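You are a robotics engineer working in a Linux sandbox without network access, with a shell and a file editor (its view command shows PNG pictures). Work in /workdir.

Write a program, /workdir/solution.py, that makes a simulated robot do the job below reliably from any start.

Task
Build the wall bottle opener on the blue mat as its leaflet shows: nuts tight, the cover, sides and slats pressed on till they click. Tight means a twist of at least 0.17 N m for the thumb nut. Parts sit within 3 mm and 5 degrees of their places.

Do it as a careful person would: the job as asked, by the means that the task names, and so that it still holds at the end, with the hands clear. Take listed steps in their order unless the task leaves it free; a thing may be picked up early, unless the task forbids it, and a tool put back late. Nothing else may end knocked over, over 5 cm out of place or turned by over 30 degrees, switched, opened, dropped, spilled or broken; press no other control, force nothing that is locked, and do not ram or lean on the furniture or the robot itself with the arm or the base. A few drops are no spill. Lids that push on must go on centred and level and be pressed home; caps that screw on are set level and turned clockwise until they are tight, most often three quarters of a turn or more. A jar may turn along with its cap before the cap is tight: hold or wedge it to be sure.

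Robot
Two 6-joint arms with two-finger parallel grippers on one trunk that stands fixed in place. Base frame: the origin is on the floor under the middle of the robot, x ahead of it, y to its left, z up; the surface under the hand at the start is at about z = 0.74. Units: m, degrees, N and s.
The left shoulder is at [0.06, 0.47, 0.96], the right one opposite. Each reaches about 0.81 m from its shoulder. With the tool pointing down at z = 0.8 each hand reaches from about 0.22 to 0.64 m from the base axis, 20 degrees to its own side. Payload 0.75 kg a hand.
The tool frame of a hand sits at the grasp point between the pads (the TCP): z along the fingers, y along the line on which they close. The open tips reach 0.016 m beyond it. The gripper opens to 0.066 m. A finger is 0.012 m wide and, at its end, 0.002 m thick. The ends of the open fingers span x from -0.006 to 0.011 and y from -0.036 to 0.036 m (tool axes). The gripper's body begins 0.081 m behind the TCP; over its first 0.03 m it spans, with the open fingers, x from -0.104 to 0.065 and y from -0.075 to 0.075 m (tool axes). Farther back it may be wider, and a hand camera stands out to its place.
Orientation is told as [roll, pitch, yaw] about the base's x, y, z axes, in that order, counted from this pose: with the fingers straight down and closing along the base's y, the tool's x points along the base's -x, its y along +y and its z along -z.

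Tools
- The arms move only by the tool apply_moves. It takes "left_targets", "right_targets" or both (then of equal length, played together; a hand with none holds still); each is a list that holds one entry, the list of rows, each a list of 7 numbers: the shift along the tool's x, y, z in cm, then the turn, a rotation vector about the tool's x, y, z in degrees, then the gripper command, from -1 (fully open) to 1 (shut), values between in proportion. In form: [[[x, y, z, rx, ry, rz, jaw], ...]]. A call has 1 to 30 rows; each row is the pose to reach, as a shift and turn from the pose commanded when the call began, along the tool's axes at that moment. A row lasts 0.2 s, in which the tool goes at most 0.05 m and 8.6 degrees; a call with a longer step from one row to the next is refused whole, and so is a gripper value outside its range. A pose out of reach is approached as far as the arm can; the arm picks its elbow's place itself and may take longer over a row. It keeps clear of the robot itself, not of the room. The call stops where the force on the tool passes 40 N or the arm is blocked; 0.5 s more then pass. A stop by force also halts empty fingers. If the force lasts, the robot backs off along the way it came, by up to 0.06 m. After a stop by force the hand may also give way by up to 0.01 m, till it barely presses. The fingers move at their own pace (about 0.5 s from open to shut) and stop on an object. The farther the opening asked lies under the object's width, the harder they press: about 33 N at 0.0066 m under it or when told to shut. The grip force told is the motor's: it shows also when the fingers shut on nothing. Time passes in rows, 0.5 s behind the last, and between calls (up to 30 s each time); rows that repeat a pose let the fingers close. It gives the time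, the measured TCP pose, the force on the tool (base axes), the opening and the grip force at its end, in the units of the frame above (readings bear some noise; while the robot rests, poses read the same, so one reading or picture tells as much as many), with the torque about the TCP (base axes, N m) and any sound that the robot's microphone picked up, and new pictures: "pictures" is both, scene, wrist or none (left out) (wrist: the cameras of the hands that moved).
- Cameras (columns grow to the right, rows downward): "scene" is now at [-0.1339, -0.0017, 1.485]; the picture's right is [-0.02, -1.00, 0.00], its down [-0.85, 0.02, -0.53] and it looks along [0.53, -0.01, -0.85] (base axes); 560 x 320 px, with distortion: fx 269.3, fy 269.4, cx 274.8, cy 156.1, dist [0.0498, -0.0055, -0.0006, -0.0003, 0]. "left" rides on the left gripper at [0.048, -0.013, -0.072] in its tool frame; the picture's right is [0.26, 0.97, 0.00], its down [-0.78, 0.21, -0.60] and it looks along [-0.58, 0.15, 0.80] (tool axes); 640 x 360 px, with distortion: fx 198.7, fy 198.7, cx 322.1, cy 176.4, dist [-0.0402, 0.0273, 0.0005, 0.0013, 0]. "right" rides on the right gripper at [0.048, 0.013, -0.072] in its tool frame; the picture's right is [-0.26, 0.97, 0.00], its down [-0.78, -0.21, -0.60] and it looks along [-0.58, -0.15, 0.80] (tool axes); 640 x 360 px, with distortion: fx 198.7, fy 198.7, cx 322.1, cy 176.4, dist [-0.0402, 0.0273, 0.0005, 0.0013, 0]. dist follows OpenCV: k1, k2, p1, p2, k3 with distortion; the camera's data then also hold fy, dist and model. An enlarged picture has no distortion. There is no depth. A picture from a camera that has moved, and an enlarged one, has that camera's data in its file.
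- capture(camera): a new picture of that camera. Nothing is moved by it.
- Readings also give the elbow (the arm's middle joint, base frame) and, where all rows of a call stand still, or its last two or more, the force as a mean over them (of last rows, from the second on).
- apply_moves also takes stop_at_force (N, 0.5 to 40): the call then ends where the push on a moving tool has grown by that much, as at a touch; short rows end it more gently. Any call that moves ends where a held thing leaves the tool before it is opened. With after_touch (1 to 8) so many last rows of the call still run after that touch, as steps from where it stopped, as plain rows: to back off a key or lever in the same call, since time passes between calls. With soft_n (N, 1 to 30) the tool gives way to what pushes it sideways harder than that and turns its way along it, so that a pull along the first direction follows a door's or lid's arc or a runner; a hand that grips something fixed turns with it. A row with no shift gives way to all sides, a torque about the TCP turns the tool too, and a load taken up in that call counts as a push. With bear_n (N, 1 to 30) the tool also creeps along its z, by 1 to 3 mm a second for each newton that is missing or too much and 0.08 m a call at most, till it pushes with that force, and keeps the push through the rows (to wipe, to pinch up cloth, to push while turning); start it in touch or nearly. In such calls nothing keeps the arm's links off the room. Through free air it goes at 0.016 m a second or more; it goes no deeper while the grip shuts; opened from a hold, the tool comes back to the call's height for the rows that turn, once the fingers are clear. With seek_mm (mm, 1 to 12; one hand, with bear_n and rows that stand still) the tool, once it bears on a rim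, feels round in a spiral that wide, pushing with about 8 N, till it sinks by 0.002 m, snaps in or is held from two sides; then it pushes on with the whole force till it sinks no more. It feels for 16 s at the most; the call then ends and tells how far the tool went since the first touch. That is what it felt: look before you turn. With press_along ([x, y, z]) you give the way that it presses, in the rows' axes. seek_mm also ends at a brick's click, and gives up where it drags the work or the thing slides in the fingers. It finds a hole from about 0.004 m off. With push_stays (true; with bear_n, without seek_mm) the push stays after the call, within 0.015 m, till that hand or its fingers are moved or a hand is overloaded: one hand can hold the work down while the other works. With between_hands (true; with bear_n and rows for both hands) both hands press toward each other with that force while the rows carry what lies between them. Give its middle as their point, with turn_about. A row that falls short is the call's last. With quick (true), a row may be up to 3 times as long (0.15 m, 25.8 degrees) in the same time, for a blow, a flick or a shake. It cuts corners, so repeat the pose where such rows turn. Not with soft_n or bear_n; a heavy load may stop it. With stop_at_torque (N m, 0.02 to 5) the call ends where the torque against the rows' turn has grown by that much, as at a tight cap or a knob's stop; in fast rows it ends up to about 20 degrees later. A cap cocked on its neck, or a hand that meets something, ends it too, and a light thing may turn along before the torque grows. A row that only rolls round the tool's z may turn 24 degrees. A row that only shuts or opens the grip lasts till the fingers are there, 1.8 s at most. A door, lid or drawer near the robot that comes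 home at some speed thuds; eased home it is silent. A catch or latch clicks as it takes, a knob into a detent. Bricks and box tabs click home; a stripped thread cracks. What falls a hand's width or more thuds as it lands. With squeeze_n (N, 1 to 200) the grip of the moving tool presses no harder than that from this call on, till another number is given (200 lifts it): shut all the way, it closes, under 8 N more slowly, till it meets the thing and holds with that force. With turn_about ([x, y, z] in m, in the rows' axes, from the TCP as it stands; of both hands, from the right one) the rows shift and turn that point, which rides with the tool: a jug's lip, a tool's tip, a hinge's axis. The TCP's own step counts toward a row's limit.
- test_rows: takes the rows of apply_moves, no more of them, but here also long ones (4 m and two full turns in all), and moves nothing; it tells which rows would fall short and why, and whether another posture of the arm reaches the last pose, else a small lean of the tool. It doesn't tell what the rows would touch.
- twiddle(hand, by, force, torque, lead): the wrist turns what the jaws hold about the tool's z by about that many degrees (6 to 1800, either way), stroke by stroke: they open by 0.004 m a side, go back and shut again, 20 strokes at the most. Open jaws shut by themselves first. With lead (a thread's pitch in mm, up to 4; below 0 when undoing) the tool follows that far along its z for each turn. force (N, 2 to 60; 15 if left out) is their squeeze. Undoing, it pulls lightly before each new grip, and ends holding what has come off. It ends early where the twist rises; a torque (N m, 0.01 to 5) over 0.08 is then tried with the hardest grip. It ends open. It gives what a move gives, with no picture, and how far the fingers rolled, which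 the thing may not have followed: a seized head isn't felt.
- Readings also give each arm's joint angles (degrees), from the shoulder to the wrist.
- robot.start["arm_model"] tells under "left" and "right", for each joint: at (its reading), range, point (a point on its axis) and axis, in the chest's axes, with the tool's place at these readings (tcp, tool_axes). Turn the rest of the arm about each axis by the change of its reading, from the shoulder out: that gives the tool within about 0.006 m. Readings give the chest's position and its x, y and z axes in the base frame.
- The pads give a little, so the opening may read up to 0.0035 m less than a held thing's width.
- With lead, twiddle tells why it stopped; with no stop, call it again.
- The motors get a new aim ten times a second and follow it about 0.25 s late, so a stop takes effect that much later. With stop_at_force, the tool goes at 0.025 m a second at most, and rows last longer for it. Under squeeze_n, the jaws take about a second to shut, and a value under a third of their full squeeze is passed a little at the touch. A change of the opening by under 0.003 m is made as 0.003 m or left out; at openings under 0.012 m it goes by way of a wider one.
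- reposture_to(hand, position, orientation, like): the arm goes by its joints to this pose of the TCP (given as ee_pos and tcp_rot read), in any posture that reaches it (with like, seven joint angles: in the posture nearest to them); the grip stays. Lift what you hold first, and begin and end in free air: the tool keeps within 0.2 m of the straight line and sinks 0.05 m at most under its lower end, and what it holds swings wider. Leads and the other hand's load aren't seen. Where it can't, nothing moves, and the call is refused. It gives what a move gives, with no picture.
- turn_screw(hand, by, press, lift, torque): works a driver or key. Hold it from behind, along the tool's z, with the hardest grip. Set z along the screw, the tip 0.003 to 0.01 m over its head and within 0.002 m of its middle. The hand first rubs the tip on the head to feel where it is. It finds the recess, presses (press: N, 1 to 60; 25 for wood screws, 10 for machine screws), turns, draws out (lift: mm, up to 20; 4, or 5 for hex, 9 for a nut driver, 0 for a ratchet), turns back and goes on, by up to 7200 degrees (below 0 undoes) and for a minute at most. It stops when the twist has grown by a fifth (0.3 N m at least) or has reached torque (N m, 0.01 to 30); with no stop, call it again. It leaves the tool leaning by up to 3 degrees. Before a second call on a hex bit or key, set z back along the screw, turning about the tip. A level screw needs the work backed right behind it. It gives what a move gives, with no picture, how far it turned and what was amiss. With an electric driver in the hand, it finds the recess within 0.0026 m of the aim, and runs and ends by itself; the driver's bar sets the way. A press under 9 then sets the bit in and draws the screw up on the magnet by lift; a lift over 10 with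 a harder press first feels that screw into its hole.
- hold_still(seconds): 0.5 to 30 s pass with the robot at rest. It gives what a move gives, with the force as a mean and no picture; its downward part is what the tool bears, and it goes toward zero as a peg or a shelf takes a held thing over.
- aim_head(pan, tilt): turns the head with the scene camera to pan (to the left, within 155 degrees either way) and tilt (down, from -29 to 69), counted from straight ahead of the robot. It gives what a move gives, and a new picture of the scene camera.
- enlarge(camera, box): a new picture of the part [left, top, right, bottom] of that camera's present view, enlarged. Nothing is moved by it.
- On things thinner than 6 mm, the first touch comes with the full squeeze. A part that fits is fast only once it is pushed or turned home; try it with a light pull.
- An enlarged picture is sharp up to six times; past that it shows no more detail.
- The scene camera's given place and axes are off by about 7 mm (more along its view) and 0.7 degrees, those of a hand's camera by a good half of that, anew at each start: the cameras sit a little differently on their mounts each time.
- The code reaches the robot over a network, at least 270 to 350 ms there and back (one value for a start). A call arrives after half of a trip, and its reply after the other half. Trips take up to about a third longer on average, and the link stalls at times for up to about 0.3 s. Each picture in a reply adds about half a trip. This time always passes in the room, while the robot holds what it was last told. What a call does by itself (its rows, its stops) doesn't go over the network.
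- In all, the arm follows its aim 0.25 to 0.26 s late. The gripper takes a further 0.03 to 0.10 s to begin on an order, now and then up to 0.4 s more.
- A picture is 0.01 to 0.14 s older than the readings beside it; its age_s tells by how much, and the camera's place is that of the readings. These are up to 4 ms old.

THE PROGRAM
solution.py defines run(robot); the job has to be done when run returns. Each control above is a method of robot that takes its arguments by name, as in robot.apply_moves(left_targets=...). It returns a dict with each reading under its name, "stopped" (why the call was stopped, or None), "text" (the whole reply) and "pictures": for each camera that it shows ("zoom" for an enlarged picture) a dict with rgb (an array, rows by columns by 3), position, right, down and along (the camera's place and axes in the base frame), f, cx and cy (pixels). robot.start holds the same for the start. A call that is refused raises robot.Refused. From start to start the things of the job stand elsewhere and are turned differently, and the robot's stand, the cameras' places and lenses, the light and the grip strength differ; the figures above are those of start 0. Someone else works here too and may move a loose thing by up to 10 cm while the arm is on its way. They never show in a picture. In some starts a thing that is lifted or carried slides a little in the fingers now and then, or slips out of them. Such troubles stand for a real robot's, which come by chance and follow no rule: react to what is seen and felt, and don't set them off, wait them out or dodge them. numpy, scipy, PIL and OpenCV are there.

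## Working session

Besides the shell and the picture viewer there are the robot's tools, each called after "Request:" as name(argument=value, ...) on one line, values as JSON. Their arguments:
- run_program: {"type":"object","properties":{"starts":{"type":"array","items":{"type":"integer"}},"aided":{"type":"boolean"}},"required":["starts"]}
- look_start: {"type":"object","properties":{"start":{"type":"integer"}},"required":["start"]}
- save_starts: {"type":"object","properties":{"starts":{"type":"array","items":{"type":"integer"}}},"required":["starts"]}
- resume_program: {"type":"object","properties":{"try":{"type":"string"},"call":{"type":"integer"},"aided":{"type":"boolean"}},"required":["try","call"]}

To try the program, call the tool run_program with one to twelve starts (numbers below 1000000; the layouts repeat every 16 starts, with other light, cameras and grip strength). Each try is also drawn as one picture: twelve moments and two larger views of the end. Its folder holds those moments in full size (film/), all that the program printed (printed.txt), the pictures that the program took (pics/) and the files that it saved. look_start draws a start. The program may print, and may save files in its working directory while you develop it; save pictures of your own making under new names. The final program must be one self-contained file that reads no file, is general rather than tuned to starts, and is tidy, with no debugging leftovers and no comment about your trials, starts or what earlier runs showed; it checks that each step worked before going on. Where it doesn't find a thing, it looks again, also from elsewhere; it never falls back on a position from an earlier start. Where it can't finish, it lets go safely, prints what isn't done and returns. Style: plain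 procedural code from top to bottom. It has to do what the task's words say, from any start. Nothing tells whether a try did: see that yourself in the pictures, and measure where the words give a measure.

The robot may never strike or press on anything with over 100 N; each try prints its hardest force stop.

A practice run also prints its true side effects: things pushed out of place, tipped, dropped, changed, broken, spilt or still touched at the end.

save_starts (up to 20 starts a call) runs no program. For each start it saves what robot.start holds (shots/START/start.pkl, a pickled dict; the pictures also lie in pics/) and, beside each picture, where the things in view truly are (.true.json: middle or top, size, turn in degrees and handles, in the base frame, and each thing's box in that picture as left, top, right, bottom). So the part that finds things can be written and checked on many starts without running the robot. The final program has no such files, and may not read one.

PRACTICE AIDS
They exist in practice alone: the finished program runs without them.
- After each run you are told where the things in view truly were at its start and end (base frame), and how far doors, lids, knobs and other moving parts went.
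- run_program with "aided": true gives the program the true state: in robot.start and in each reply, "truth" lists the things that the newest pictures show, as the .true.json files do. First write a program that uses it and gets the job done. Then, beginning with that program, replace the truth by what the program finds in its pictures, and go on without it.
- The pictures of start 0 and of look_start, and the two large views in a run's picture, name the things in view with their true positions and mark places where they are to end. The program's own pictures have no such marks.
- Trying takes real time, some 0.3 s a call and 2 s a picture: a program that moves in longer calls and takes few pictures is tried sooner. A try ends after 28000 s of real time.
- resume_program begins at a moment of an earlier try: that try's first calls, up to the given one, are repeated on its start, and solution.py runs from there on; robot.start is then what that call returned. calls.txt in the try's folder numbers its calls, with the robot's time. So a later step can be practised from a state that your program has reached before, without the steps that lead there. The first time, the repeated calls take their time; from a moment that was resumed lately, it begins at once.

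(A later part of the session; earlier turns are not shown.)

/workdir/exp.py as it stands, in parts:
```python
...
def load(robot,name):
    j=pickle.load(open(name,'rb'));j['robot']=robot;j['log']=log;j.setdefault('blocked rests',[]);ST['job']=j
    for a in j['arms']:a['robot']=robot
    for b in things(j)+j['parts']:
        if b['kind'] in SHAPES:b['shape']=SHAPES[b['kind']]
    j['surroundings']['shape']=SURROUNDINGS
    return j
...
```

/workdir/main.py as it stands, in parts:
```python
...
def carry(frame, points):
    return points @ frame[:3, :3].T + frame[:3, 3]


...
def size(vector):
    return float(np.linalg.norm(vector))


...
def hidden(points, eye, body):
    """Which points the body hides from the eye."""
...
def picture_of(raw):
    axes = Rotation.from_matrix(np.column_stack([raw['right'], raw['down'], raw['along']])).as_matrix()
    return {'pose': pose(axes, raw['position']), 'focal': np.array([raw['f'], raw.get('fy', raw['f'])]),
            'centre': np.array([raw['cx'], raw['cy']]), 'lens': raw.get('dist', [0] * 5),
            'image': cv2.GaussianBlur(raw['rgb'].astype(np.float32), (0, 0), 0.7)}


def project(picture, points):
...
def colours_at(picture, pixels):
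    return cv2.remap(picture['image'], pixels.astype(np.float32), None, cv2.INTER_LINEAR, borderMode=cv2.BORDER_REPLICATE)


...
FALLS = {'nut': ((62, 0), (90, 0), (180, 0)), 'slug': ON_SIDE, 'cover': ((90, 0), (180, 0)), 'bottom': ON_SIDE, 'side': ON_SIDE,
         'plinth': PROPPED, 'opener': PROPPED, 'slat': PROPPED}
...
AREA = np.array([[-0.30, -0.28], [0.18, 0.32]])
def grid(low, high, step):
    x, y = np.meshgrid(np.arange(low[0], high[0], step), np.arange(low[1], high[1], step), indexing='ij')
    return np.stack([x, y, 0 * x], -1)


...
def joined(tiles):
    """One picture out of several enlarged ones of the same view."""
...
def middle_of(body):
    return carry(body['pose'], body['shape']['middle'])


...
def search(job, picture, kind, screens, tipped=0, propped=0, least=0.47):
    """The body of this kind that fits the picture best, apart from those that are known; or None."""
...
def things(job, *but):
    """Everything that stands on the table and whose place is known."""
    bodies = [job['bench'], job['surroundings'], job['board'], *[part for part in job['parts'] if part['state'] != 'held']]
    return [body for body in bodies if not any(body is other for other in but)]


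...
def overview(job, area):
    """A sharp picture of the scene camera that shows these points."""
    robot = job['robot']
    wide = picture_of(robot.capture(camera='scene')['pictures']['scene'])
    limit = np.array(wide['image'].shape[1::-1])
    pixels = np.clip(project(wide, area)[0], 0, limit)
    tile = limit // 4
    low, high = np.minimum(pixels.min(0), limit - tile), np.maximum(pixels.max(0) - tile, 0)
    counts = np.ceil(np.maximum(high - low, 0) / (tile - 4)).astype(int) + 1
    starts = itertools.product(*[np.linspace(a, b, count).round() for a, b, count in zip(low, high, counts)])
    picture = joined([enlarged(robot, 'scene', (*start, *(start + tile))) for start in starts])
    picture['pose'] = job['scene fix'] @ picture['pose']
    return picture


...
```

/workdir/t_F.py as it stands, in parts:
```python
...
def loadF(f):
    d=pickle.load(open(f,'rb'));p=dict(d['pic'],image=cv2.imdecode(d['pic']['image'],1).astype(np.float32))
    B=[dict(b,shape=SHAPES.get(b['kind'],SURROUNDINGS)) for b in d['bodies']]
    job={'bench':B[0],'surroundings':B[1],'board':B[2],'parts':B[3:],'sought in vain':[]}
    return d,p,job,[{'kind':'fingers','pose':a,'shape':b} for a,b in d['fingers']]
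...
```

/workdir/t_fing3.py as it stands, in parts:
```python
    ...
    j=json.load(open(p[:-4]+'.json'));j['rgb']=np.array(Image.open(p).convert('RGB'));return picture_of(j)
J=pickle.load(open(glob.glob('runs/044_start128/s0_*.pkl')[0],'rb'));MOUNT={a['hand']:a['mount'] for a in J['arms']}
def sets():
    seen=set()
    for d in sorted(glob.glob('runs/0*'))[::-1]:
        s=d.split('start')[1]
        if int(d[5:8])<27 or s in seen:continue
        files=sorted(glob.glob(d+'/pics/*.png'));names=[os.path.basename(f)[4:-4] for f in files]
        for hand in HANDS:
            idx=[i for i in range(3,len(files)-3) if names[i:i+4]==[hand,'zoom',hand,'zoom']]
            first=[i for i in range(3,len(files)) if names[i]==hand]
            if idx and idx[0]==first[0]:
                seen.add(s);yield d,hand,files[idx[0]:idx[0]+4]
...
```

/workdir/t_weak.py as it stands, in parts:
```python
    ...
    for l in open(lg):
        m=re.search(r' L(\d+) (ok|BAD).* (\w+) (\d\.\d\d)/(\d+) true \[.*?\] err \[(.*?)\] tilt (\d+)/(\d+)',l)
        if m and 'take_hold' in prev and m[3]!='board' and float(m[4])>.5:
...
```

```bash
cd /workdir; cat src/e_plan.py
```

```text
# ---------------------------------------------------------------- planning grasps and ways

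# Boxes round the right gripper's body in the tool's frame; the left one is its mirror image.
GRIPPER_BOXES = [(-28, 28, -75, 75, -112, -83), (-104, -28, -25, 25, -130, -83), (-28, 28, -32, 32, -200, -112),
                 (36, 60, 1, 25, -92, -68), (28, 64, -8, 32, -104, -84)]
ARM_RADIUS = 0.034
LEANS, ALL_LEANS = np.arange(-35, 66, 5) * DEG, np.arange(-180, 180, 5) * DEG
TURNS = range(0, 360, 10)
# Grasps of each part: places of the fingertips' middle (mm), turns of the closing line (degrees)
# and the width between the fingers (mm).
GRASPS = {
    'plinth': ([(x, 0, z) for x in range(-54, 55, 9) for z in (4, 7)], (0, 180), 52),
    'opener': ([(x, 0, z) for x in range(-48, 49, 8) for z in (2, 4.5)], (0, 180), 42),
    'nut': ([(0, 0, 12)], TURNS, 23.6),
    'slug': ([(0, 0, 12)], TURNS, 20),
    'cover': ([(0, 0, 11)], TURNS, 36),
    'bottom': ([(x, 0, 30) for x in range(-24, 25, 8)], (0, 180), 8),
    'side': ([(x, 0, 34) for x in range(-36, 37, 9)], (0, 180), 12),
    'slat': ([(0, y, z) for y in range(-30, 31, 10) for z in (3, 7)], (90, 270), 34),
}
# How far over its place a part is let go where the fingers can't follow it all the way.
DROP = {'plinth': 0.005, 'opener': 0.007, 'slug': 0.004}
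HOVER = 0.035
STROKE_OPENING, RIM_OPENING = 0.034, 0.031
KNOB = UP * 0.0145
# Grasps by which the board is dragged: a point on it, turns of the closing line and the width there.
HANDLES = {'inner stud': ((-0.045, 0, 0.033), TURNS, 0.0056), 'outer stud': ((-0.135, 0, 0.033), TURNS, 0.0056),
           'plinth': ((-0.1, 0, 0.028), (0, 180), 0.052), 'bottom': ((0.147, 0, 0.033), (90, 270), 0.008)}
# How far from the board's middle the mat's friction acts.
FRICTION_RADIUS = 0.15
# The cost above which a move isn't tried, and the cost of one more move.
COST_LIMIT, DETOUR = 14.0, 2.5


def things(job, *but):
    """Everything that stands on the table and whose place is known."""
    bodies = [job['bench'], job['surroundings'], job['board'], *[part for part in job['parts'] if part['state'] != 'held']]
    return [body for body in bodies if not any(body is other for other in but)]


def assembly(job):
    return [job['board'], *[part for part in job['parts'] if part['state'] == 'set']]


def surface_points(low, high, gap):
    axes = [np.linspace(a, b, int((b - a) / gap) + 2) for a, b in zip(low, high)]
    points = np.stack(np.meshgrid(*axes), -1).reshape(-1, 3)
    return points[((points == low) | (points == high)).any(1)]


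def gripper_points(hand, opening):
    """Points on the fingers and on the gripper's body, in the tool's frame."""
    tip, root = np.array(FINGER_HULLS[0]).reshape(2, 4, 3)
    rings = [tip + share * (root - tip) for share in np.linspace(0, 1, 9) ** 1.5]
    finger = np.vstack([*rings, *[(ring[:2] + ring[2:]) / 2 for ring in rings], FINGER_HULLS[1]]) * MM + (0, opening / 2, 0)
    body = np.vstack([surface_points(box[0::2], box[1::2], 22) for box in GRIPPER_BOXES]) * MM
    return np.vstack([finger, finger * (1, -1, 1)]), body * (1, -1 if hand == 'left' else 1, 1)


def placed(frames, points):
    return points @ np.swapaxes(frames[..., :3, :3], -1, -2) + frames[..., None, :3, 3]


def clearance(arm, grips, opening, obstacles, load=None):
    """The room left round the fingers, and round the rest of the arm, at each of these poses."""
    fingers, body = gripper_points(arm['hand'], opening)
    if load is not None:
        fingers = np.vstack([fingers, load])
    elbow = arm_at(arm['hand'], joints_for(arm, grips))[1]
    wrist = grips[:, :3, 3] - HAND * grips[:, :3, 2]
    forearm = wrist[:, None] + np.linspace(0, 1, 10)[:, None] * (elbow - wrist)[:, None]
    rest = np.minimum(distance(placed(grips, body), obstacles, 0.03).min(1), distance(forearm, obstacles).min(1) - ARM_RADIUS)
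    return distance(placed(grips, fingers), obstacles, 0.03).min(1), rest


def hand_pose(point, turn, lean, roll=0.0):
    """The tool's pose with its fingertips round a point. A lean above zero lowers the camera; a roll lowers one finger."""
    axes = about(2, turn) @ about(0, roll) @ DOWN @ about(1, -lean)
    return pose(axes, point - axes @ TIP)


def backed(grips, way):
    """The fingers' poses drawn back by this way, as nearly straight up as their faces allow."""
    up = UP - grips[..., :3, 1] * grips[..., 2:3, 1]
    return pose(place=way * up / np.linalg.norm(up, axis=-1, keepdims=True)) @ grips


def off_trunk(grips):
    body = grips[..., :3, 3] - 0.087 * grips[..., :3, 2]
    return (body[..., 0] > 0.262) | (body[..., 2] > 0.9)


def reach_costs(arm, grips):
    margin = np.minimum(*[joint_margin(joints_for(arm, raised(grips, height))) for height in (0, HOVER)])
    allowed = (margin > 0) & off_trunk(grips) & (grips[..., 2, 2] < -0.3)
    return np.where(allowed, 5 * np.exp(-np.abs(margin) / (5 * DEG)) + 8 * grips[..., 2, 1] ** 2, np.inf)


def room_costs(arm, grips, opening, obstacles):
    fingers, rest = clearance(arm, np.vstack([grips, raised(grips, HOVER)]), opening, obstacles)
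    room = np.minimum(fingers, rest / 2 - 0.001).reshape(2, -1).min(0)
    return np.where(room > 0, 5 * np.exp(-np.abs(room) / 0.002), np.inf)


def lean_cost(lean):
    return ((lean / DEG - 20) / 25) ** 2


def cheapest(arm, awkward, stages, limit):
    """The best row of poses, with one pose out of each stage's row: its cost and those poses.

    A stage is an array of rows of poses, the fingers' opening and the obstacles. Room is checked only
    for the leaders.
    """
    costs = [reach_costs(arm, stage[0]) for stage in stages]
    checked = [cost == np.inf for cost in costs]
    while True:
        total = awkward + sum(cost.min(1) for cost in costs)
        leaders = np.argsort(total)[:6]
        if total[leaders[0]] >= limit:
            return np.inf, None
        picks = [(leaders[0], cost[leaders[0]].argmin()) for cost in costs]
        if all(done[pick] for done, pick in zip(checked, picks)):
            return total[leaders[0]], [stage[0][pick] for stage, pick in zip(stages, picks)]
        for (poses, opening, obstacles), cost, done in zip(stages, costs, checked):
            todo = np.zeros(cost.shape, bool)
            todo[leaders[:, None], np.argsort(cost[leaders], kind='stable')[:, :3]] = True
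            todo &= ~done
            if todo.any():
                cost[todo] += room_costs(arm, poses[todo], opening, obstacles)
                done |= todo


def open_for(width):
    return min(FULL_OPENING, width + 0.014)


def grasp_families(part):
    """Sets of grasps of a part, each with its rows of poses that hold it alike, their costs, and the width between the fingers.

    A fallen round part may be approached from any side, or be taken by its ends.
    """
    points, turns, width = GRASPS[part['kind']]
    fallen = part['kind'] in ROUND and not upright(part['pose'])
    rows = list(itertools.product(points, [turns] if part['kind'] in ROUND else [[turn] for turn in turns], ALL_LEANS if fallen else LEANS))
    grasps = np.array([hand_pose(np.array(point) * MM, np.array(row) * DEG, lean) for point, row, lean in rows])
    if not fallen:
        costs = [lean_cost(lean) + (np.hypot(*point[:2]) / 28) ** 2 + 0.5 * (point[2] - points[0][2]) for point, _, lean in rows]
        return [(grasps, np.array(costs), width * MM)]
    middle = part['shape']['middle']
    by_ends = np.array([hand_pose(middle, np.array(turns) * DEG, 0, roll * DEG) for roll in (90, -90)])
    return [(grasps, np.zeros(len(rows)), width * MM), (by_ends, np.ones(2), 2 * middle[2])]


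def plan_transfer(job, part, goal, obstacles, drop=0.0, limit=COST_LIMIT):
    """The cheapest way for one hand to take a part to a goal among these obstacles; or None.

    Where room is short, the wide open fingers take a round part off their middle and draw it in.
    """
    kind, best = part['kind'], None
    ends = np.array([goal @ flat(0, 0, 0, turn * DEG) for turn in range(0, 360, 360 if kind in ROUND else SYMMETRY[kind])])
    for grasps, awkward, width in grasp_families(part):
        awkward = awkward + CHANCE.uniform(0, min(job['failures'], 3), len(awkward))
        setting = (raised(ends @ grasps, drop), width + 0.008, obstacles)
        spare = (FULL_OPENING - width) / 2 - 0.004
        for aside, arm in itertools.product((0, spare, -spare) if kind in ROUND else (0,), job['arms']):
            opening = open_for(width + 2 * abs(aside))
            taking = (part['pose'] @ grasps @ flat(0, aside, 0), opening, things(job, part))
            cost, poses = cheapest(arm, awkward + 4 * (aside != 0), [taking, setting], limit)
            if poses is not None:
                grasp, limit = invert(part['pose']) @ poses[0], cost
                best = {'cost': cost, 'arm': arm, 'part': part, 'grasp': grasp, 'width': width, 'opening': opening,
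                        'goal': raised(poses[1], -drop) @ flat(0, aside, 0) @ invert(grasp)}
    return best


def handles(job):
    """Where the fingers can hold the board as far as it is built."""
    kinds = [body['kind'] for body in assembly(job)]
    return [HANDLES[kind] for kind in ('plinth', 'bottom') if kind in kinds] or [HANDLES['inner stud'], HANDLES['outer stud']]


def dragged(job, point, shift):
    """The board's pose after one of its points was dragged along the table by this shift."""
    frame, step = job['board']['pose'], np.r_[shift[:2], 0] / 4
    for _ in range(4):
        lever = frame[:3, :3] @ (point[0], point[1], 0)
        turn = np.cross(lever, step) / (FRICTION_RADIUS ** 2 + lever @ lever)
        frame = twisted(frame, np.r_[step, turn], frame[:3, 3] + lever)
    return frame


def with_board_at(job, frame):
    """The job as it will be with the board at this pose."""
    change, built = frame @ invert(job['board']['pose']), [id(body) for body in assembly(job)]
    parts = [dict(part, pose=change @ part['pose']) if id(part) in built else part for part in job['parts']]
    return dict(job, board=dict(job['board'], pose=frame), parts=parts)


def has_room(job, goal):
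    """Whether the board can slide to this pose: on the mat for the most part, and clear of the tray and the loose parts."""
    board = job['board']
    now, then = [carry(invert(job['bench']['pose']) @ frame, board['shape']['corners'][:8])[:, :2] for frame in (board['pose'], goal)]
    inside = (then >= np.minimum(now.min(0), (-0.091, -0.232))) & (then <= np.maximum(now.max(0), (0.115, 0.232)))
    loose = [carry(part['pose'], surface_points(*part['shape']['solids'][0][1:], 0.01)) for part in job['parts'] if part['state'] == 'loose']
    way = [dict(board, pose=frame) for frame in between(board['pose'], goal, 0.01)]
    return inside.all() and not (loose and distance(np.vstack(loose), way).min() < 0.004)


def plan_slide(job, handle, goal, limit=COST_LIMIT):
    """The cheapest way to drag the board to this pose by a handle; or None."""
    (point, turns, width), board, best = handle, job['board'], None
    rows = list(itertools.product(turns, LEANS))
    grasps = np.array([[hand_pose(np.array(point), turn * DEG, lean)] for turn, lean in rows])
    stages = [(frame @ grasps, open_for(width), things(with_board_at(job, frame))) for frame in (board['pose'], goal)]
    for arm in job['arms']:
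        cost, poses = cheapest(arm, np.array([lean_cost(lean) for _, lean in rows]), stages, limit)
        if poses is not None:
            grasp, limit = invert(board['pose']) @ poses[0], cost
            best = {'move': 'slide', 'cost': cost, 'arm': arm, 'part': board, 'grasp': grasp, 'width': width,
                    'opening': open_for(width), 'goal': goal}
    return best


def plan_centring(job):
    """The slide that brings the board nearest to lying straight on the mat's middle; None if none helps much."""
    board, corners = job['board'], job['board']['shape']['corners'][:8]
    across = invert(job['bench']['pose']) @ board['pose']
    centred = job['bench']['pose'] @ flat(0, 0, 0.002, np.sign(across[1, 0]) * np.pi / 2)

    def astray(frame):
        return np.sqrt(((carry(frame, corners) - carry(centred, corners)) ** 2).sum(1).mean())
    best, least = None, astray(board['pose']) - 0.004
    for handle, share in itertools.product(handles(job), (1, 0.5)):
        point = np.array(handle[0])
        goal = dragged(job, point, share * (carry(centred, point) - carry(board['pose'], point)))
        plan = astray(goal) < least and has_room(job, goal) and plan_slide(job, handle, goal, COST_LIMIT / 2)
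        if plan:
            best, least = plan, astray(goal)
    return best


def rests(job, part):
    """Free places where the part can be put down."""
    if part['kind'] in ROUND:
        spots = [('board', flat(u, 0, 0.02)) for u in (0.06, 0.085, 0.11)]
        spots += [('bench', flat(x, -0.232, 0)) for x in np.arange(-0.24, 0.05, 0.04)]
        spots += [('bench', flat(x, y, 0.004)) for x in (-0.22, -0.13) for y in (-0.1, 0.08, 0.145)]
    elif part['kind'] in SLOTTED:
        spots = [('bench', slot) for slot in SLOTS]
    else:
        yaws = np.array({'slat': [0], 'plinth': [90], 'opener': [90, -90]}[part['kind']]) * DEG
        spots = [('bench', flat(x, 0.145, 0.012, yaw)) for x in (-0.22, -0.175, -0.13) for yaw in yaws]
        spots += [('bench', flat(-0.175, y, 0.012, yaw + np.pi / 2)) for y in (-0.175, -0.14, -0.105) for yaw in yaws]
    others = [body for body in things(job, part) if body['kind'] in GRASPS]
    points = surface_points(part['shape']['corners'].min(0), part['shape']['corners'].max(0), 0.01)
    frames = [job[body]['pose'] @ spot for body, spot in spots]
    return [frame for frame in frames if distance(carry(frame, points), others).min() > 0.012
            and all(size(frame[:3, 3] - blocked) > 0.01 for blocked in job['blocked rests'])]


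def plan_fit(job, part, place, limit):
    """The next move that brings a part to its place: straight there, or first to a rest from where a
    hand can do that better. None if there is none within the limit."""
    goal, drop = job['board']['pose'] @ place, DROP.get(part['kind'], 0)
    without = dict(job, parts=[other for other in job['parts'] if other is not part])
    best = plan_transfer(job, part, goal, things(without), drop, limit)
    if best is not None:
        best, limit = dict(best, move='fit'), best['cost']
    for rest in rests(job, part) if limit > DETOUR else []:
        then = plan_transfer(without, dict(part, pose=rest), goal, things(without), drop, limit - DETOUR)
        plan = then and plan_transfer(job, part, rest, things(without), 0, 2 * (limit - DETOUR - then['cost']))
        if plan is not None:
            limit = DETOUR + then['cost'] + plan['cost'] / 2
            best = dict(plan, move='rest', cost=limit)
    return best


def plan_righting(job, part):
    """The next move that helps to stand a fallen round part up; or None.

    From its head it is laid on its side. From its side it is stood up, or else laid where that can be done.
    """
    without = dict(job, parts=[other for other in job['parts'] if other is not part])
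    obstacles, stands, best, limit = things(without), rests(job, part), None, 2.5 * COST_LIMIT
    sides = [(flat(*rest[:3, 3], yaw * DEG) @ lying(part['kind'], 90), rest) for rest in stands[:6] for yaw in range(0, 360, 30)]
    on_head = part['pose'][2, 2] < -0.5
    for goal, stand in [(rest, None) for rest in stands if not on_head] + sides:
        extra = 0 if stand is None else 2 * DETOUR
        if stand is not None and limit > extra:
            then = plan_transfer(without, dict(part, pose=goal), stand, obstacles, 0, min(limit - extra, 2 * DETOUR))
            extra += then['cost'] if then else 2 * DETOUR if on_head else np.inf
        plan = limit > extra and plan_transfer(job, part, goal, obstacles, 0, limit - extra)
        if plan:
            best, limit = dict(plan, move='rest'), plan['cost'] + extra
    return best


def rim_grasps(job, arm, nut, guesses):
    """Poses that hold a nut's knob with one finger lower than the other, and the least margin that each leaves.

    A guess is a turn, a lean, a roll, and a shift of the fingers along their x and their z.
    """
    centre, axis = carry(nut['pose'], KNOB), nut['pose'][:3, 2]
    grips = hand_pose(centre, *guesses.T[:3]) @ pose(place=np.insert(guesses[:, 3:], 1, 0, axis=1))
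    slant = grips[:, :3, 1] @ axis
    rim = 0.0118 * (grips[:, :3, 1] - np.outer(slant, axis)) / np.sqrt(1 - slant ** 2)[:, None]
    flanks = np.stack([side * rim + height * axis for side in (1, -1) for height in np.linspace(-0.0065, 0.0065, 5)], 1)
    across, _, along = placed(invert(grips), centre + flanks).T
    on_pads = np.minimum(0.016 - along, 0.006 + 0.2 * (0.016 - along) - np.abs(across)).reshape(2, 5, -1).max(1).min(0)
    both = np.array([grips, backed(grips, HOVER)])
    margins = np.minimum(on_pads, (joint_margin(joints_for(arm, both)).min(0) / DEG + 2.3) * 0.003)
    near = (margins > -0.002) & (np.abs(slant) < 0.68)
    fingers, rest = clearance(arm, both[:, near].reshape(-1, 4, 4), RIM_OPENING, things(job, nut))
    margins[near] = np.minimum(margins[near], np.minimum(2 * fingers + 0.003, rest / 2 + 0.005).reshape(2, -1).min(0))
    return grips, np.where(near, margins, -1)


def plan_fetch(job, nut):
    """A way to bring a nut that no level grasp reaches to a rest, with one finger lower than the other; or None."""
    best, least, as_it_lies = None, 0, lying('nut', np.arccos(np.clip(nut['pose'][2, 2], -1, 1)) / DEG)
    places = [flat(*rest[:3, 3], yaw * DEG) @ as_it_lies for rest in rests(job, nut) for yaw in range(0, 360, 60)]
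    for arm, side in itertools.product(job['arms'], (1, -1)):
        low = np.array([0, -60 * DEG, (26 * side - 16) * DEG, -0.005, -0.004])
        high = np.array([360 * DEG, 65 * DEG, (26 * side + 16) * DEG, 0.005, 0.01])
        guesses = CHANCE.uniform(low, high, (20000, 5))
        for scatter in (6, 4, 3, 2, 1, 1):
            guesses = guesses[np.argsort(-rim_grasps(job, arm, nut, guesses)[1])[:25]]
            near = CHANCE.normal(np.repeat(guesses, 16, axis=0), scatter * np.array([DEG, DEG, DEG, 0.3 * MM, 0.3 * MM]))
            guesses = np.vstack([guesses, np.clip(near, low, high)])
        grips, margins = rim_grasps(job, arm, nut, guesses)
        grasp = invert(nut['pose']) @ grips[margins.argmax()]
        width = 0.0236 * size(grasp[:2, 1]) + 0.013 * abs(grasp[2, 1])
        rest = best_rest(arm, dict(nut, grip=invert(grasp), width=width), places, things(job, nut))
        if margins.max() > least and rest is not None:
            least = margins.max()
            best = {'move': 'rest', 'cost': least, 'arm': arm, 'part': nut, 'grasp': grasp, 'width': width,
                    'opening': RIM_OPENING, 'goal': rest, 'any hold': True}
    return best


def plan_step(job, kind, place):
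    """The next move toward this step; or None. Where the place is hard to reach, it slides the board.

    Of two nuts the harder one is fetched first, while there is more room round it. A part that lies
    in the way at the place goes before any other.
    """
    parts = []
    for part in job['parts']:
        if part['kind'] == kind and part['state'] == 'loose':
            reached = plan_transfer(job, part, part['pose'], things(job, part), 0, 1.6 * COST_LIMIT)
            if reached and (kind not in ROUND or upright(part['pose'])):
                parts.append(part)
            elif plan := reached and plan_righting(job, part) or kind == 'nut' and plan_fetch(job, part):
                return plan
    spot = carry(job['board']['pose'] @ place, SHAPES[kind]['middle'])
    parts = [part for part in parts if size(middle_of(part) - spot) < 0.04] or parts
    plans = sorted(filter(None, (plan_fit(job, part, place, COST_LIMIT) for part in parts)), key=lambda plan: plan['cost'])
    if kind == 'nut' and plans and not job['failures']:
        return next((plan for plan in plans if plan['part'].get('came from') is not None), plans[-1])
    best, limit = (plans[0], plans[0]['cost']) if plans else (None, COST_LIMIT)
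    shifts = itertools.product((-0.04, -0.033, -0.026, -0.018, -0.01, 0), (0, -0.02, 0.02, -0.04, 0.04, -0.06, 0.06))
    for shift, handle, part in itertools.product(sorted(shifts, key=size)[1:], handles(job), parts):
        extra, goal = 1.6 * DETOUR + size(shift) / 0.03, dragged(job, handle[0], np.array(shift))
        plan = limit > extra and has_room(job, goal) and plan_slide(job, handle, goal, 4 * (limit - extra))
        then = plan and plan_fit(with_board_at(job, goal), part, place, limit - extra - plan['cost'] / 4)
        if then:
            best, limit = plan, extra + then['cost'] + plan['cost'] / 4
    return best or plan_centring(job)


def best_rest(arm, part, places, obstacles):
    """The one of these places at which a hand can best put down a part that it holds; or None."""
    turns = np.arange(0, 360, SYMMETRY[part['kind']]) * DEG
    grips = np.reshape([place @ flat(0, 0, 0, turns) @ invert(part['grip']) for place in places], (-1, len(turns), 4, 4))
    far = np.array([size(place[:3, 3] - part['pose'][:3, 3]) for place in places]) / 0.15
    for spare, limit in ((0.024, COST_LIMIT), (0.008, 3 * COST_LIMIT)):
        poses = places and cheapest(arm, far, [(raised(grips, 0.002), part['width'] + spare, obstacles)], limit)[1]
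        if poses:
            return raised(poses[0], -0.002) @ part['grip']
    return None


def plan_touch(job, point):
    """The arm and the pose with which shut fingertips come best to this point; or None."""
    leans = LEANS[np.abs(LEANS) < 36 * DEG]
    grips = np.array([hand_pose(point, np.array(TURNS) * DEG, lean) for lean in leans])
    plans = [(*cheapest(arm, (leans / (15 * DEG)) ** 2, [(grips, 0, things(job))], COST_LIMIT), arm) for arm in job['arms']]
    _, poses, arm = min(plans, key=lambda plan: plan[0])
    return poses and (arm, poses[0])


def nut_centre(job, nut):
    return carry(job['board']['pose'] @ nut['place'], UP * 0.016)


def plan_stroke(job, nut):
    """The arm, the turns and the lean of a long and easy clockwise stroke round a nut on its stud; or None."""
    turns, best, limit = -np.array(TURNS) * DEG, None, COST_LIMIT
    for arm, lean in itertools.product(job['arms'], LEANS[LEANS > 0]):
        grips = hand_pose(nut_centre(job, nut), turns, lean)
        costs = reach_costs(arm, grips) + lean_cost(lean)
        some = costs < limit
        if some.any():
            costs[some] += room_costs(arm, grips[some], STROKE_OPENING, things(job, nut))
        joints = joints_for(arm, grips)
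        costs[np.abs(joints - np.roll(joints, 1, axis=0)).max(1) > 40 * DEG] = np.inf
        for first, span in itertools.product(range(len(grips)), (3, 6, 9, 12, 15)):
            cost = costs[(first + np.arange(span + 1)) % len(grips)].max() + 30 / span
            if cost < limit:
                best, limit = (arm, turns[first] - np.arange(0, 10 * span + 1, 7.5) * DEG, lean), cost
    return best


def stretch(arm, first, last):
    """Closely spaced joint readings from first to last, without the first."""
    twist = difference(*arm_at(arm['hand'], np.array([first, last]))[0])
    count = int(np.ceil(max(size(twist[:3]) / 0.025, np.abs(last - first).max() / (5 * DEG))))
    return np.linspace(first, last, count + 1)[1:]


def plan_way(job, arm, goal):
    """Joint readings that lead to the goal's clear of everything, round one corner near each end; or None."""
    ends = np.array([arm['joints'], goal])
    load = None if arm['held'] is None else carry(arm['held']['grip'], arm['held']['shape']['corners'])

    def room_at(path):
        grips = true_tool(arm, path, arm['error']) @ arm['fingers']
        room = np.minimum(*clearance(arm, grips, arm['opening'], things(job), load))
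        return np.where(off_trunk(grips), room, -1), grips[:, :3, 3]
    end_rooms, end_places = room_at(ends)

    def lack(first, last):
        """By how much the way misses the room that is asked, which grows with the distance from both ends."""
        path = stretch(arm, first, last)
        if not len(path):
            return 0
        rooms, places = room_at(path)
        asked = (0.8 * end_rooms + 0.15 * np.linalg.norm(places[:, None] - end_places, axis=2)).min(1)
        return max(0, (np.minimum(asked, 0.022) - rooms).max()) if rooms.min() > min(0, end_rooms.min() - 0.001) else 1
    lifts = np.array([(0, -lift - fold, fold, 0, 0, 0) for fold in (0, 12, 30) for lift in (0, 4, 8, 13, 20, 28)])
    swerves = CHANCE.normal((0, -20, 8, 0, 0, 0), (12, 12, 18, 20, 20, 25), (40, 6))
    best, least = None, 0.008
    for shifts, count in ((lifts[:1], 1), (lifts, 40), (swerves, 80)):
        corners = []
        for end in ends:
            low, high = np.minimum(JOINT_RANGE[0] + 2 * DEG, end), np.maximum(JOINT_RANGE[1] - 2 * DEG, end)
            corners.append([(lack(corner, end), corner) for corner in np.clip(end + shifts * DEG, low, high)])
        pairs = [(max(a[0], b[0]), size(a[1] - ends[0]) + size(b[1] - ends[1]), a[1], b[1]) for a, b in itertools.product(*corners)]
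        for worst, _, first, last in sorted(pairs, key=lambda pair: pair[0] * 300 + pair[1])[:count]:
            worst = worst if worst >= least else max(worst, lack(first, last))
            if worst < least:
                least = worst
                best = np.vstack([stretch(arm, *part) for part in ((ends[0], first), (first, last), (last, goal))] + [goal])
            if least == 0:
                return best
    return best
```

```bash
cd /workdir; export PYTHONPATH=.:$PYTHONPATH OMP_NUM_THREADS=1; cat t_F.py; cat build.py; cat ed.py; grep -h " F[0-9]* scene" runs/04[0-2]*/log.txt | cut -c1-200 | wc -l; ls runs/04[0-4]*/F*.pkl | wc -l; ls runs/043_start136/pics | wc -l; tail -5 runs/043_start136/calls.txt
```

```text
from t_grip4 import *
def loadF(f):
    d=pickle.load(open(f,'rb'));p=dict(d['pic'],image=cv2.imdecode(d['pic']['image'],1).astype(np.float32))
    B=[dict(b,shape=SHAPES.get(b['kind'],SURROUNDINGS)) for b in d['bodies']]
    job={'bench':B[0],'surroundings':B[1],'board':B[2],'parts':B[3:],'sought in vain':[]}
    return d,p,job,[{'kind':'fingers','pose':a,'shape':b} for a,b in d['fingers']]
def one(f):
    d,p,job,sc=loadF(f);ST['truth']=d['truth'];t=time.time()
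    for k in sorted(set(d['missing'])):
        found=[search(job,p,k,[*things(job),*sc],*fall,least=.35) for fall in ((0,0),*FALLS[k])]
        b=max(filter(None,found),key=lambda b:b['merit']+.05*(b is found[0]),default=None)
        if b and b['merit']>.47:print(f[14:-4],'hand' if sc else 'scene',k,' '.join('%.2f'%x['merit'] if x else '-' for x in found),'m%.2f/%d'%(b['match'],b['seen']),rel(job,b),'%.0fs'%(time.time()-t),flush=True)
if __name__=='__main__':
    fs=sorted(glob.glob('runs/041_*/F*.pkl'));seen=set();todo=[]
    for f in fs:
        d=pickle.load(open(f,'rb'))
        key=(f[:-9],tuple(d['missing']),tuple(np.round(d['pic']['pose'][:3,3]*40)),tuple(tuple(np.round(np.array(t['centre'])*100)) for t in d['truth'] if NAMES.get(t['name']) in d['missing'])[:1])
        if key not in seen and bool(d['fingers'])==(sys.argv[2]=='hand'):seen.add(key);todo.append(f)
    for f in todo[int(sys.argv[1])::2]:one(f)
import glob,sys
text=''.join(open(f).read() for f in sorted(glob.glob('/workdir/src/[a-z]_*.py'))).rstrip()+'\n'
open('/workdir/main.py','w').write(text)
clean=''.join(l for l in text.splitlines(True) if "job['log']" not in l and "job['debug']" not in l)
open('/workdir/final.py','w').write(clean)
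def sub(p,*pairs):
    p='/workdir/src/'+p if '/' not in p else p
    s=open(p).read()
    for a,b in pairs:
        assert s.count(a)==1,(p,a,s.count(a))
        s=s.replace(a,b)
    open(p,'w').write(s)
def fn(p,name,new):
    import re
    p='/workdir/src/'+p;s=open(p).read()
    m=re.search(r'(?ms)^def %s\(.*?(?=^\S|\Z)'%name,s[:]) if 0 else None
    a=s.index('def %s('%name);m=re.search(r'\n\n\n(?=\S)|\n*\Z',s[a:]);b=a+m.start()
    s=s[:a]+new.strip('\n')+s[b:] if new else s[:a]+s[a+m.end():]
    open(p,'w').write(s)
170
472
394
579 1322.6 s capture
580 1323.2 s enlarge
581 1323.6 s enlarge
582 1324.0 s enlarge
583 1324.5 s enlarge
```

```bash
cd /workdir; export PYTHONPATH=.:$PYTHONPATH OMP_NUM_THREADS=1; cat > t_chg.py <<'E'
from t_F import *
import json,re
from PIL import Image
def raw(p):
    j=json.load(open(p[:-4]+'.json'));j['rgb']=np.array(Image.open(p).convert('RGB'));return picture_of(j)
@functools.lru_cache(2)
def first(d):
    j=pickle.load(open(glob.glob(d+'/s0_*.pkl')[0],'rb'))
    files=sorted(glob.glob(d+'/pics/*.png'));names=[os.path.basename(f)[4:-4] for f in files]
    i=names.index('zoom');n=i
    while names[n]=='zoom':n+=1
    p=joined([raw(f) for f in files[i:n]]);p['pose']=j['scene fix']@p['pose']
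    return p,[(b['kind'],middle_of(b)) for b in j['parts']]
def todo():
    fs=sorted(glob.glob('runs/04[0-2]_*/F*.pkl'));seen=set();out=[]
    for f in fs:
        d=pickle.load(open(f,'rb'))
        if d['fingers']:continue
        key=(f[:-9],tuple(d['missing']),tuple(sorted({tuple(np.round(np.array(t['centre'])*200)) for t in d['truth'] if NAMES.get(t['name']) in d['missing']})))
        if key not in seen:seen.add(key);out.append(f)
    return out
def change(p,p0,body,screens):
    corners = body['shape']['corners']
    mix = np.random.default_rng(0).dirichlet(np.full(len(corners), 2.5 / len(corners)), 60)
    points = carry(body['pose'], mix @ corners)
    shown=np.ones(len(points),bool)
    for screen in screens: shown &= ~hidden(points, p['pose'][:3, 3], screen)
    a,b=[np.log(colours_at(q,project(q,points[None])[0])[0]+8) for q in(p,p0)]
    pts=carry(screens[0]['pose'],grid(*AREA,.01));g=np.median(np.subtract(*[np.log(colours_at(q,project(q,pts)[0])+8) for q in(p,p0)]),axis=(0,1))
    d=np.abs(a-b-g).max(1)[shown]
    return (np.percentile(d,[25,50,75]) if len(d) else np.zeros(3)),g
if __name__=='__main__':
    T=todo();print(len(T))
    for f in T[int(sys.argv[1])::2]:
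        d,p,job,sc=loadF(f);ST['truth']=d['truth']
        try:p0,at=first(f[:-9])
        except Exception as e:print(f,e);continue
        for k in sorted(set(d['missing'])):
            for fall in((0,0),*FALLS[k]):
                b=search(job,p,k,things(job),*fall,least=.35)
                if b:
                    c,g=change(p,p0,b,things(job));r=rel(job,b);m=re.search(r'err \[(.*?)\]',r);e=size(np.array(m.group(1).split(),float)) if m else -1
                    home=min([size(x-middle_of(b)) for kk,x in at if kk==k]+[1])*1e3
                    print(f[5:-4],k,fall,'merit %.2f'%b['merit'],'err %.0f'%e,'home %.0f'%home,'chg %.2f %.2f %.2f'%tuple(c),'g %.2f'%np.abs(g).max(),r[r.find('tilt'):],flush=True)
E
time (python3 t_chg.py 0 > /tmp/a0 & python3 t_chg.py 1 > /tmp/a1; wait); cat /tmp/a0 /tmp/a1 | wc -l; cat /tmp/a0 | head -120
```

```text
327
90
041_start100/F001 plinth (0, 0) merit 0.92 err 2 home 39 chg 0.31 0.65 0.81 g 0.03 tilt 0/0
041_start100/F001 plinth (0, 4) merit 0.95 err 3 home 38 chg 0.32 0.65 0.80 g 0.03 tilt 1/0
041_start100/F001 plinth (0, 12) merit 0.93 err 7 home 37 chg 0.32 0.65 0.80 g 0.03 tilt 1/0
041_start100/F003 nut (0, 0) merit 0.74 err 6 home 140 chg 1.18 1.53 1.77 g 0.03 tilt 0/180
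041_start100/F003 nut (62, 0) merit 0.56 err 6 home 128 chg 0.40 0.55 0.75 g 0.03 tilt 62/180
041_start100/F003 nut (90, 0) merit 0.61 err 124 home 180 chg 0.03 0.05 0.08 g 0.03 tilt 90/180
041_start100/F003 nut (180, 0) merit 0.84 err 1 home 135 chg 0.49 1.01 1.66 g 0.03 tilt 180/180
041_start100/F010 nut (0, 0) merit 0.80 err 2 home 424 chg 0.65 1.00 1.28 g 0.03 tilt 0/0
041_start100/F010 nut (62, 0) merit 0.49 err 7 home 82 chg 0.71 0.83 1.06 g 0.03 tilt 62/153
041_start100/F010 nut (90, 0) merit 0.49 err 7 home 425 chg 0.57 0.62 0.89 g 0.03 tilt 90/0
041_start100/F010 nut (180, 0) merit 0.46 err 7 home 426 chg 0.61 0.65 1.13 g 0.03 tilt 180/0
041_start100/F029 nut (0, 0) merit 0.47 err 7 home 90 chg 0.78 0.92 1.30 g 0.03 tilt 0/153
041_start100/F029 nut (62, 0) merit 0.51 err 4 home 85 chg 0.82 0.96 1.13 g 0.03 tilt 62/153
041_start100/F029 nut (90, 0) merit 0.54 err 4 home 84 chg 0.82 0.90 1.13 g 0.03 tilt 90/153
041_start100/F029 nut (180, 0) merit 0.47 err 6 home 84 chg 0.78 0.91 1.07 g 0.03 tilt 180/153
041_start101/F002 opener (0, 0) merit 0.79 err 1 home 1 chg 0.02 0.04 0.09 g 0.04 tilt 0/0
041_start101/F002 opener (0, 4) merit 0.79 err 4 home 5 chg 0.02 0.04 0.09 g 0.04 tilt 1/0
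041_start101/F002 opener (0, 12) merit 0.78 err 14 home 14 chg 0.02 0.04 0.08 g 0.04 tilt 2/0
041_start101/F005 nut (0, 0) merit 0.70 err 3 home 487 chg 0.31 0.36 0.88 g 0.04 tilt 0/0
041_start101/F005 nut (62, 0) merit 0.53 err 6 home 487 chg 0.36 0.42 0.68 g 0.04 tilt 62/0
041_start101/F005 nut (90, 0) merit 0.38 err 210 home 277 chg 0.02 0.05 0.08 g 0.04 tilt 90/0
041_start101/F005 nut (180, 0) merit 0.53 err 7 home 486 chg 0.39 0.43 0.67 g 0.04 tilt 180/0
041_start101/F007 nut (0, 0) merit 0.59 err 4 home 29 chg 0.43 0.57 0.85 g 0.04 tilt 0/90
041_start101/F007 nut (62, 0) merit 0.57 err 3 home 29 chg 0.46 0.54 0.66 g 0.04 tilt 62/90
041_start101/F007 nut (90, 0) merit 0.51 err 7 home 32 chg 0.51 0.59 0.72 g 0.04 tilt 90/90
041_start101/F007 nut (180, 0) merit 0.57 err 6 home 29 chg 0.47 0.61 0.73 g 0.04 tilt 180/90
041_start103/F002 opener (0, 0) merit 0.78 err 1 home 24 chg 0.32 0.51 0.91 g 0.04 tilt 0/0
041_start103/F002 opener (0, 4) merit 0.81 err 6 home 22 chg 0.30 0.54 0.90 g 0.04 tilt 2/0
041_start103/F002 opener (0, 12) merit 0.81 err 15 home 22 chg 0.31 0.52 0.89 g 0.04 tilt 2/0
041_start103/F004 nut (0, 0) merit 0.69 err 8 home 31 chg 0.93 1.24 1.30 g 0.04 tilt 0/180
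041_start103/F004 nut (62, 0) merit 0.55 err 2 home 29 chg 0.60 1.03 1.29 g 0.04 tilt 62/180
041_start103/F004 nut (90, 0) merit 0.59 err 2 home 29 chg 0.33 1.16 1.38 g 0.04 tilt 90/180
041_start103/F004 nut (180, 0) merit 0.85 err 1 home 29 chg 0.41 0.88 1.26 g 0.04 tilt 180/180
041_start103/F006 nut (0, 0) merit 0.69 err 4 home 268 chg 0.59 0.84 1.09 g 0.04 tilt 0/90
041_start103/F006 nut (62, 0) merit 0.59 err 7 home 267 chg 0.69 0.99 1.10 g 0.04 tilt 62/90
041_start103/F006 nut (90, 0) merit 0.59 err 6 home 269 chg 0.57 0.77 1.09 g 0.04 tilt 90/90
041_start103/F006 nut (180, 0) merit 0.58 err 8 home 267 chg 0.71 0.90 1.06 g 0.04 tilt 180/90
041_start106/F002 opener (0, 0) merit 0.86 err 2 home 79 chg 1.14 1.23 1.33 g 0.01 tilt 0/0
041_start106/F002 opener (0, 4) merit 0.87 err 6 home 82 chg 1.14 1.24 1.33 g 0.01 tilt 0/0
041_start106/F002 opener (0, 12) merit 0.86 err 15 home 87 chg 1.14 1.24 1.33 g 0.01 tilt 1/0
041_start106/F004 nut (0, 0) merit 0.48 err 5 home 336 chg 0.70 0.86 0.95 g 0.01 tilt 0/90
041_start106/F004 nut (62, 0) merit 0.56 err 3 home 338 chg 0.69 0.75 0.84 g 0.01 tilt 62/90
041_start106/F004 nut (90, 0) merit 0.66 err 1 home 338 chg 0.70 0.75 0.88 g 0.01 tilt 90/90
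041_start106/F004 nut (180, 0) merit 0.44 err 9 home 340 chg 0.68 0.77 0.91 g 0.01 tilt 180/90
041_start108/F001 plinth (0, 0) merit 0.93 err 1 home 206 chg 0.93 0.99 1.10 g 0.01 tilt 0/0
041_start108/F001 plinth (0, 4) merit 0.94 err 6 home 202 chg 0.92 1.00 1.09 g 0.01 tilt 1/0
041_start108/F001 plinth (0, 12) merit 0.93 err 11 home 199 chg 0.92 1.00 1.09 g 0.01 tilt 1/0
041_start108/F003 nut (0, 0) merit 0.62 err 3 home 36 chg 0.80 1.04 1.21 g 0.01 tilt 0/90
041_start108/F003 nut (62, 0) merit 0.55 err 5 home 36 chg 0.78 0.89 0.99 g 0.01 tilt 62/90
041_start108/F003 nut (90, 0) merit 0.57 err 6 home 35 chg 0.78 0.88 0.93 g 0.01 tilt 90/90
041_start108/F003 nut (180, 0) merit 0.51 err 6 home 32 chg 0.77 0.86 1.05 g 0.01 tilt 180/90
041_start108/F005 nut (0, 0) merit 0.60 err 4 home 121 chg 0.74 1.03 1.23 g 0.01 tilt 0/90
041_start108/F005 nut (62, 0) merit 0.51 err 6 home 114 chg 0.96 1.07 1.21 g 0.01 tilt 62/90
041_start108/F005 nut (90, 0) merit 0.63 err 5 home 124 chg 0.63 0.82 1.20 g 0.01 tilt 90/90
041_start108/F005 nut (180, 0) merit 0.54 err 5 home 115 chg 1.00 1.18 1.26 g 0.01 tilt 180/90
041_start109/F001 opener (0, 0) merit 0.44 err 54 home 53 chg 0.02 0.04 0.07 g 0.00 tilt 0/0
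041_start109/F001 opener (0, 4) merit 0.51 err 55 home 54 chg 0.03 0.05 0.08 g 0.00 tilt 13/0
041_start109/F001 opener (0, 12) merit 0.61 err 414 home 412 chg 0.02 0.03 0.05 g 0.00 tilt 28/0
041_start109/F001 plinth (0, 0) merit 0.54 err 11 home 60 chg 0.20 0.75 1.40 g 0.00 tilt 0/16
041_start109/F001 plinth (0, 4) merit 0.89 err 5 home 60 chg 0.19 0.76 1.33 g 0.00 tilt 19/16
041_start109/F001 plinth (0, 12) merit 0.87 err 0 home 59 chg 0.23 0.76 1.33 g 0.00 tilt 18/16
041_start109/F019 opener (0, 0) merit 0.80 err 1 home 1 chg 0.01 0.02 0.03 g 0.00 tilt 0/0
041_start109/F019 opener (0, 4) merit 0.79 err 4 home 5 chg 0.01 0.02 0.03 g 0.00 tilt 1/0
041_start109/F019 opener (0, 12) merit 0.78 err 11 home 12 chg 0.01 0.02 0.03 g 0.00 tilt 2/0
041_start109/F021 nut (0, 0) merit 0.80 err 1 home 4 chg 0.05 0.18 0.82 g 0.00 tilt 0/0
041_start109/F021 nut (62, 0) merit 0.60 err 4 home 6 chg 0.02 0.08 0.40 g 0.00 tilt 62/0
041_start109/F021 nut (90, 0) merit 0.61 err 6 home 4 chg 0.04 0.19 0.70 g 0.00 tilt 90/0
041_start109/F021 nut (180, 0) merit 0.50 err 8 home 4 chg 0.05 0.16 0.56 g 0.00 tilt 180/0
041_start109/F023 nut (0, 0) merit 0.76 err 3 home 504 chg 0.68 0.92 1.35 g 0.01 tilt 0/180
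041_start109/F023 nut (62, 0) merit 0.53 err 6 home 504 chg 0.70 0.98 1.34 g 0.01 tilt 62/180
041_start109/F023 nut (90, 0) merit 0.47 err 3 home 505 chg 0.79 0.96 1.31 g 0.01 tilt 90/180
041_start109/F023 nut (180, 0) merit 0.75 err 2 home 505 chg 0.44 0.60 1.01 g 0.01 tilt 180/180
041_start109/F027 nut (0, 0) merit 0.71 err 6 home 27 chg 0.79 1.02 1.22 g 0.01 tilt 0/180
041_start109/F027 nut (62, 0) merit 0.62 err 3 home 31 chg 0.44 0.78 1.11 g 0.01 tilt 62/180
041_start109/F027 nut (90, 0) merit 0.59 err 1 home 33 chg 0.34 0.68 1.32 g 0.01 tilt 90/180
041_start109/F027 nut (180, 0) merit 0.85 err 1 home 34 chg 0.38 0.67 1.14 g 0.01 tilt 180/180
041_start110/F001 plinth (0, 0) merit 0.55 err 3 home 136 chg 0.76 0.93 1.25 g 0.01 tilt 0/18
041_start110/F001 plinth (0, 4) merit 0.71 err 9 home 131 chg 0.68 0.85 1.23 g 0.01 tilt 7/18
041_start110/F001 plinth (0, 12) merit 0.70 err 16 home 128 chg 0.68 0.85 1.22 g 0.01 tilt 8/18
041_start96/F001 plinth (0, 0) merit 0.94 err 3 home 181 chg 0.92 0.98 1.04 g 0.01 tilt 0/0
041_start96/F001 plinth (0, 4) merit 0.95 err 4 home 179 chg 0.92 0.98 1.04 g 0.01 tilt 0/0
041_start96/F001 plinth (0, 12) merit 0.94 err 9 home 177 chg 0.92 0.98 1.04 g 0.01 tilt 1/0
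041_start96/F003 opener (0, 0) merit 0.74 err 0 home 98 chg 0.46 0.63 0.79 g 0.01 tilt 0/0
041_start96/F003 opener (0, 4) merit 0.74 err 4 home 97 chg 0.42 0.57 0.77 g 0.01 tilt 11/0
041_start96/F003 opener (0, 12) merit 0.71 err 13 home 94 chg 0.43 0.58 0.76 g 0.01 tilt 11/0
041_start97/F001 opener (0, 0) merit 0.55 err 1 home 1 chg 0.02 0.02 0.06 g 0.01 tilt 0/0
041_start97/F001 opener (0, 4) merit 0.53 err 8 home 8 chg 0.02 0.03 0.23 g 0.01 tilt 8/0
041_start97/F001 opener (0, 12) merit 0.53 err 15 home 15 chg 0.02 0.03 0.20 g 0.01 tilt 7/0
041_start97/F001 plinth (0, 0) merit 0.50 err 25 home 120 chg 0.51 0.94 1.40 g 0.01 tilt 0/0
041_start97/F001 plinth (0, 4) merit 0.69 err 30 home 115 chg 0.50 0.90 1.34 g 0.01 tilt 11/0
041_start97/F001 plinth (0, 12) merit 0.86 err 1 home 140 chg 0.62 0.70 1.24 g 0.01 tilt 2/0
041_start97/F011 nut (0, 0) merit 0.37 err 288 home 289 chg 0.01 0.02 0.04 g 0.03 tilt 0/0
041_start97/F011 opener (0, 0) merit 0.42 err 67 home 68 chg 0.67 1.20 1.63 g 0.03 tilt 0/0
041_start97/F011 opener (0, 4) merit 0.48 err 73 home 74 chg 0.68 1.57 1.72 g 0.03 tilt 8/0
041_start97/F011 opener (0, 12) merit 0.49 err 69 home 70 chg 0.72 1.59 1.72 g 0.03 tilt 7/0
041_start97/F011 plinth (0, 0) merit 0.40 err 25 home 120 chg 0.56 1.00 1.57 g 0.03 tilt 0/0
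041_start97/F011 plinth (0, 4) merit 0.45 err 37 home 109 chg 0.56 0.91 1.35 g 0.03 tilt 9/0
041_start97/F011 plinth (0, 12) merit 0.73 err 1 home 139 chg 0.62 0.73 1.27 g 0.03 tilt 2/0
041_start98/F002 opener (0, 0) merit 0.68 err 0 home 70 chg 0.42 0.63 0.91 g 0.03 tilt 0/0
041_start98/F002 opener (0, 4) merit 0.65 err 3 home 70 chg 0.34 0.51 0.86 g 0.03 tilt 14/0
041_start98/F002 opener (0, 12) merit 0.48 err 34 home 47 chg 0.32 0.38 0.51 g 0.03 tilt 28/0
042_start112/F002 nut (0, 0) merit 0.80 err 2 home 2 chg 0.05 0.09 0.17 g 0.00 tilt 0/0
042_start112/F002 nut (62, 0) merit 0.47 err 8 home 5 chg 0.03 0.08 0.29 g 0.00 tilt 62/0
042_start112/F002 nut (90, 0) merit 0.56 err 7 home 5 chg 0.03 0.04 0.24 g 0.00 tilt 90/0
042_start112/F002 nut (180, 0) merit 0.53 err 10 home 8 chg 0.03 0.05 0.21 g 0.00 tilt 180/0
042_start113/F001 slat (0, 0) merit 0.92 err 1 home 2 chg 0.02 0.03 0.04 g 0.03 tilt 0/0
042_start113/F001 slat (0, 4) merit 0.93 err 5 home 5 chg 0.02 0.03 0.04 g 0.03 tilt 0/0
042_start113/F001 slat (0, 12) merit 0.90 err 13 home 13 chg 0.02 0.03 0.04 g 0.03 tilt 1/0
042_start113/F034 slat (0, 0) merit 0.90 err 0 home 1 chg 0.03 0.04 0.05 g 0.03 tilt 0/0
042_start113/F034 slat (0, 4) merit 0.92 err 4 home 4 chg 0.03 0.04 0.06 g 0.03 tilt 2/0
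042_start113/F034 slat (0, 12) merit 0.91 err 11 home 12 chg 0.03 0.04 0.06 g 0.03 tilt 2/0
042_start113/F046 slat (0, 0) merit 0.91 err 0 home 3 chg 0.04 0.04 0.05 g 0.03 tilt 0/0
042_start113/F046 slat (0, 4) merit 0.92 err 3 home 3 chg 0.04 0.04 0.06 g 0.03 tilt 2/0
042_start113/F046 slat (0, 12) merit 0.91 err 10 home 9 chg 0.03 0.04 0.05 g 0.03 tilt 2/0
042_start113/F063 slat (0, 0) merit 0.47 err 52 home 196 chg 0.37 0.40 0.47 g 0.03 tilt 0/6
042_start113/F068 slat (0, 0) merit 0.72 err 14 home 166 chg 0.51 0.66 0.90 g 0.05 tilt 0/11
042_start113/F068 slat (0, 4) merit 0.89 err 9 home 167 chg 0.53 0.65 0.98 g 0.05 tilt 13/11
042_start113/F068 slat (0, 12) merit 0.87 err 6 home 164 chg 0.52 0.65 0.95 g 0.05 tilt 12/11
042_start114/F001 nut (0, 0) merit 0.79 err 1 home 3 chg 0.07 0.28 0.64 g 0.03 tilt 0/0
real	4m11.117s
user	8m4.373s
sys	0m0.555s
```

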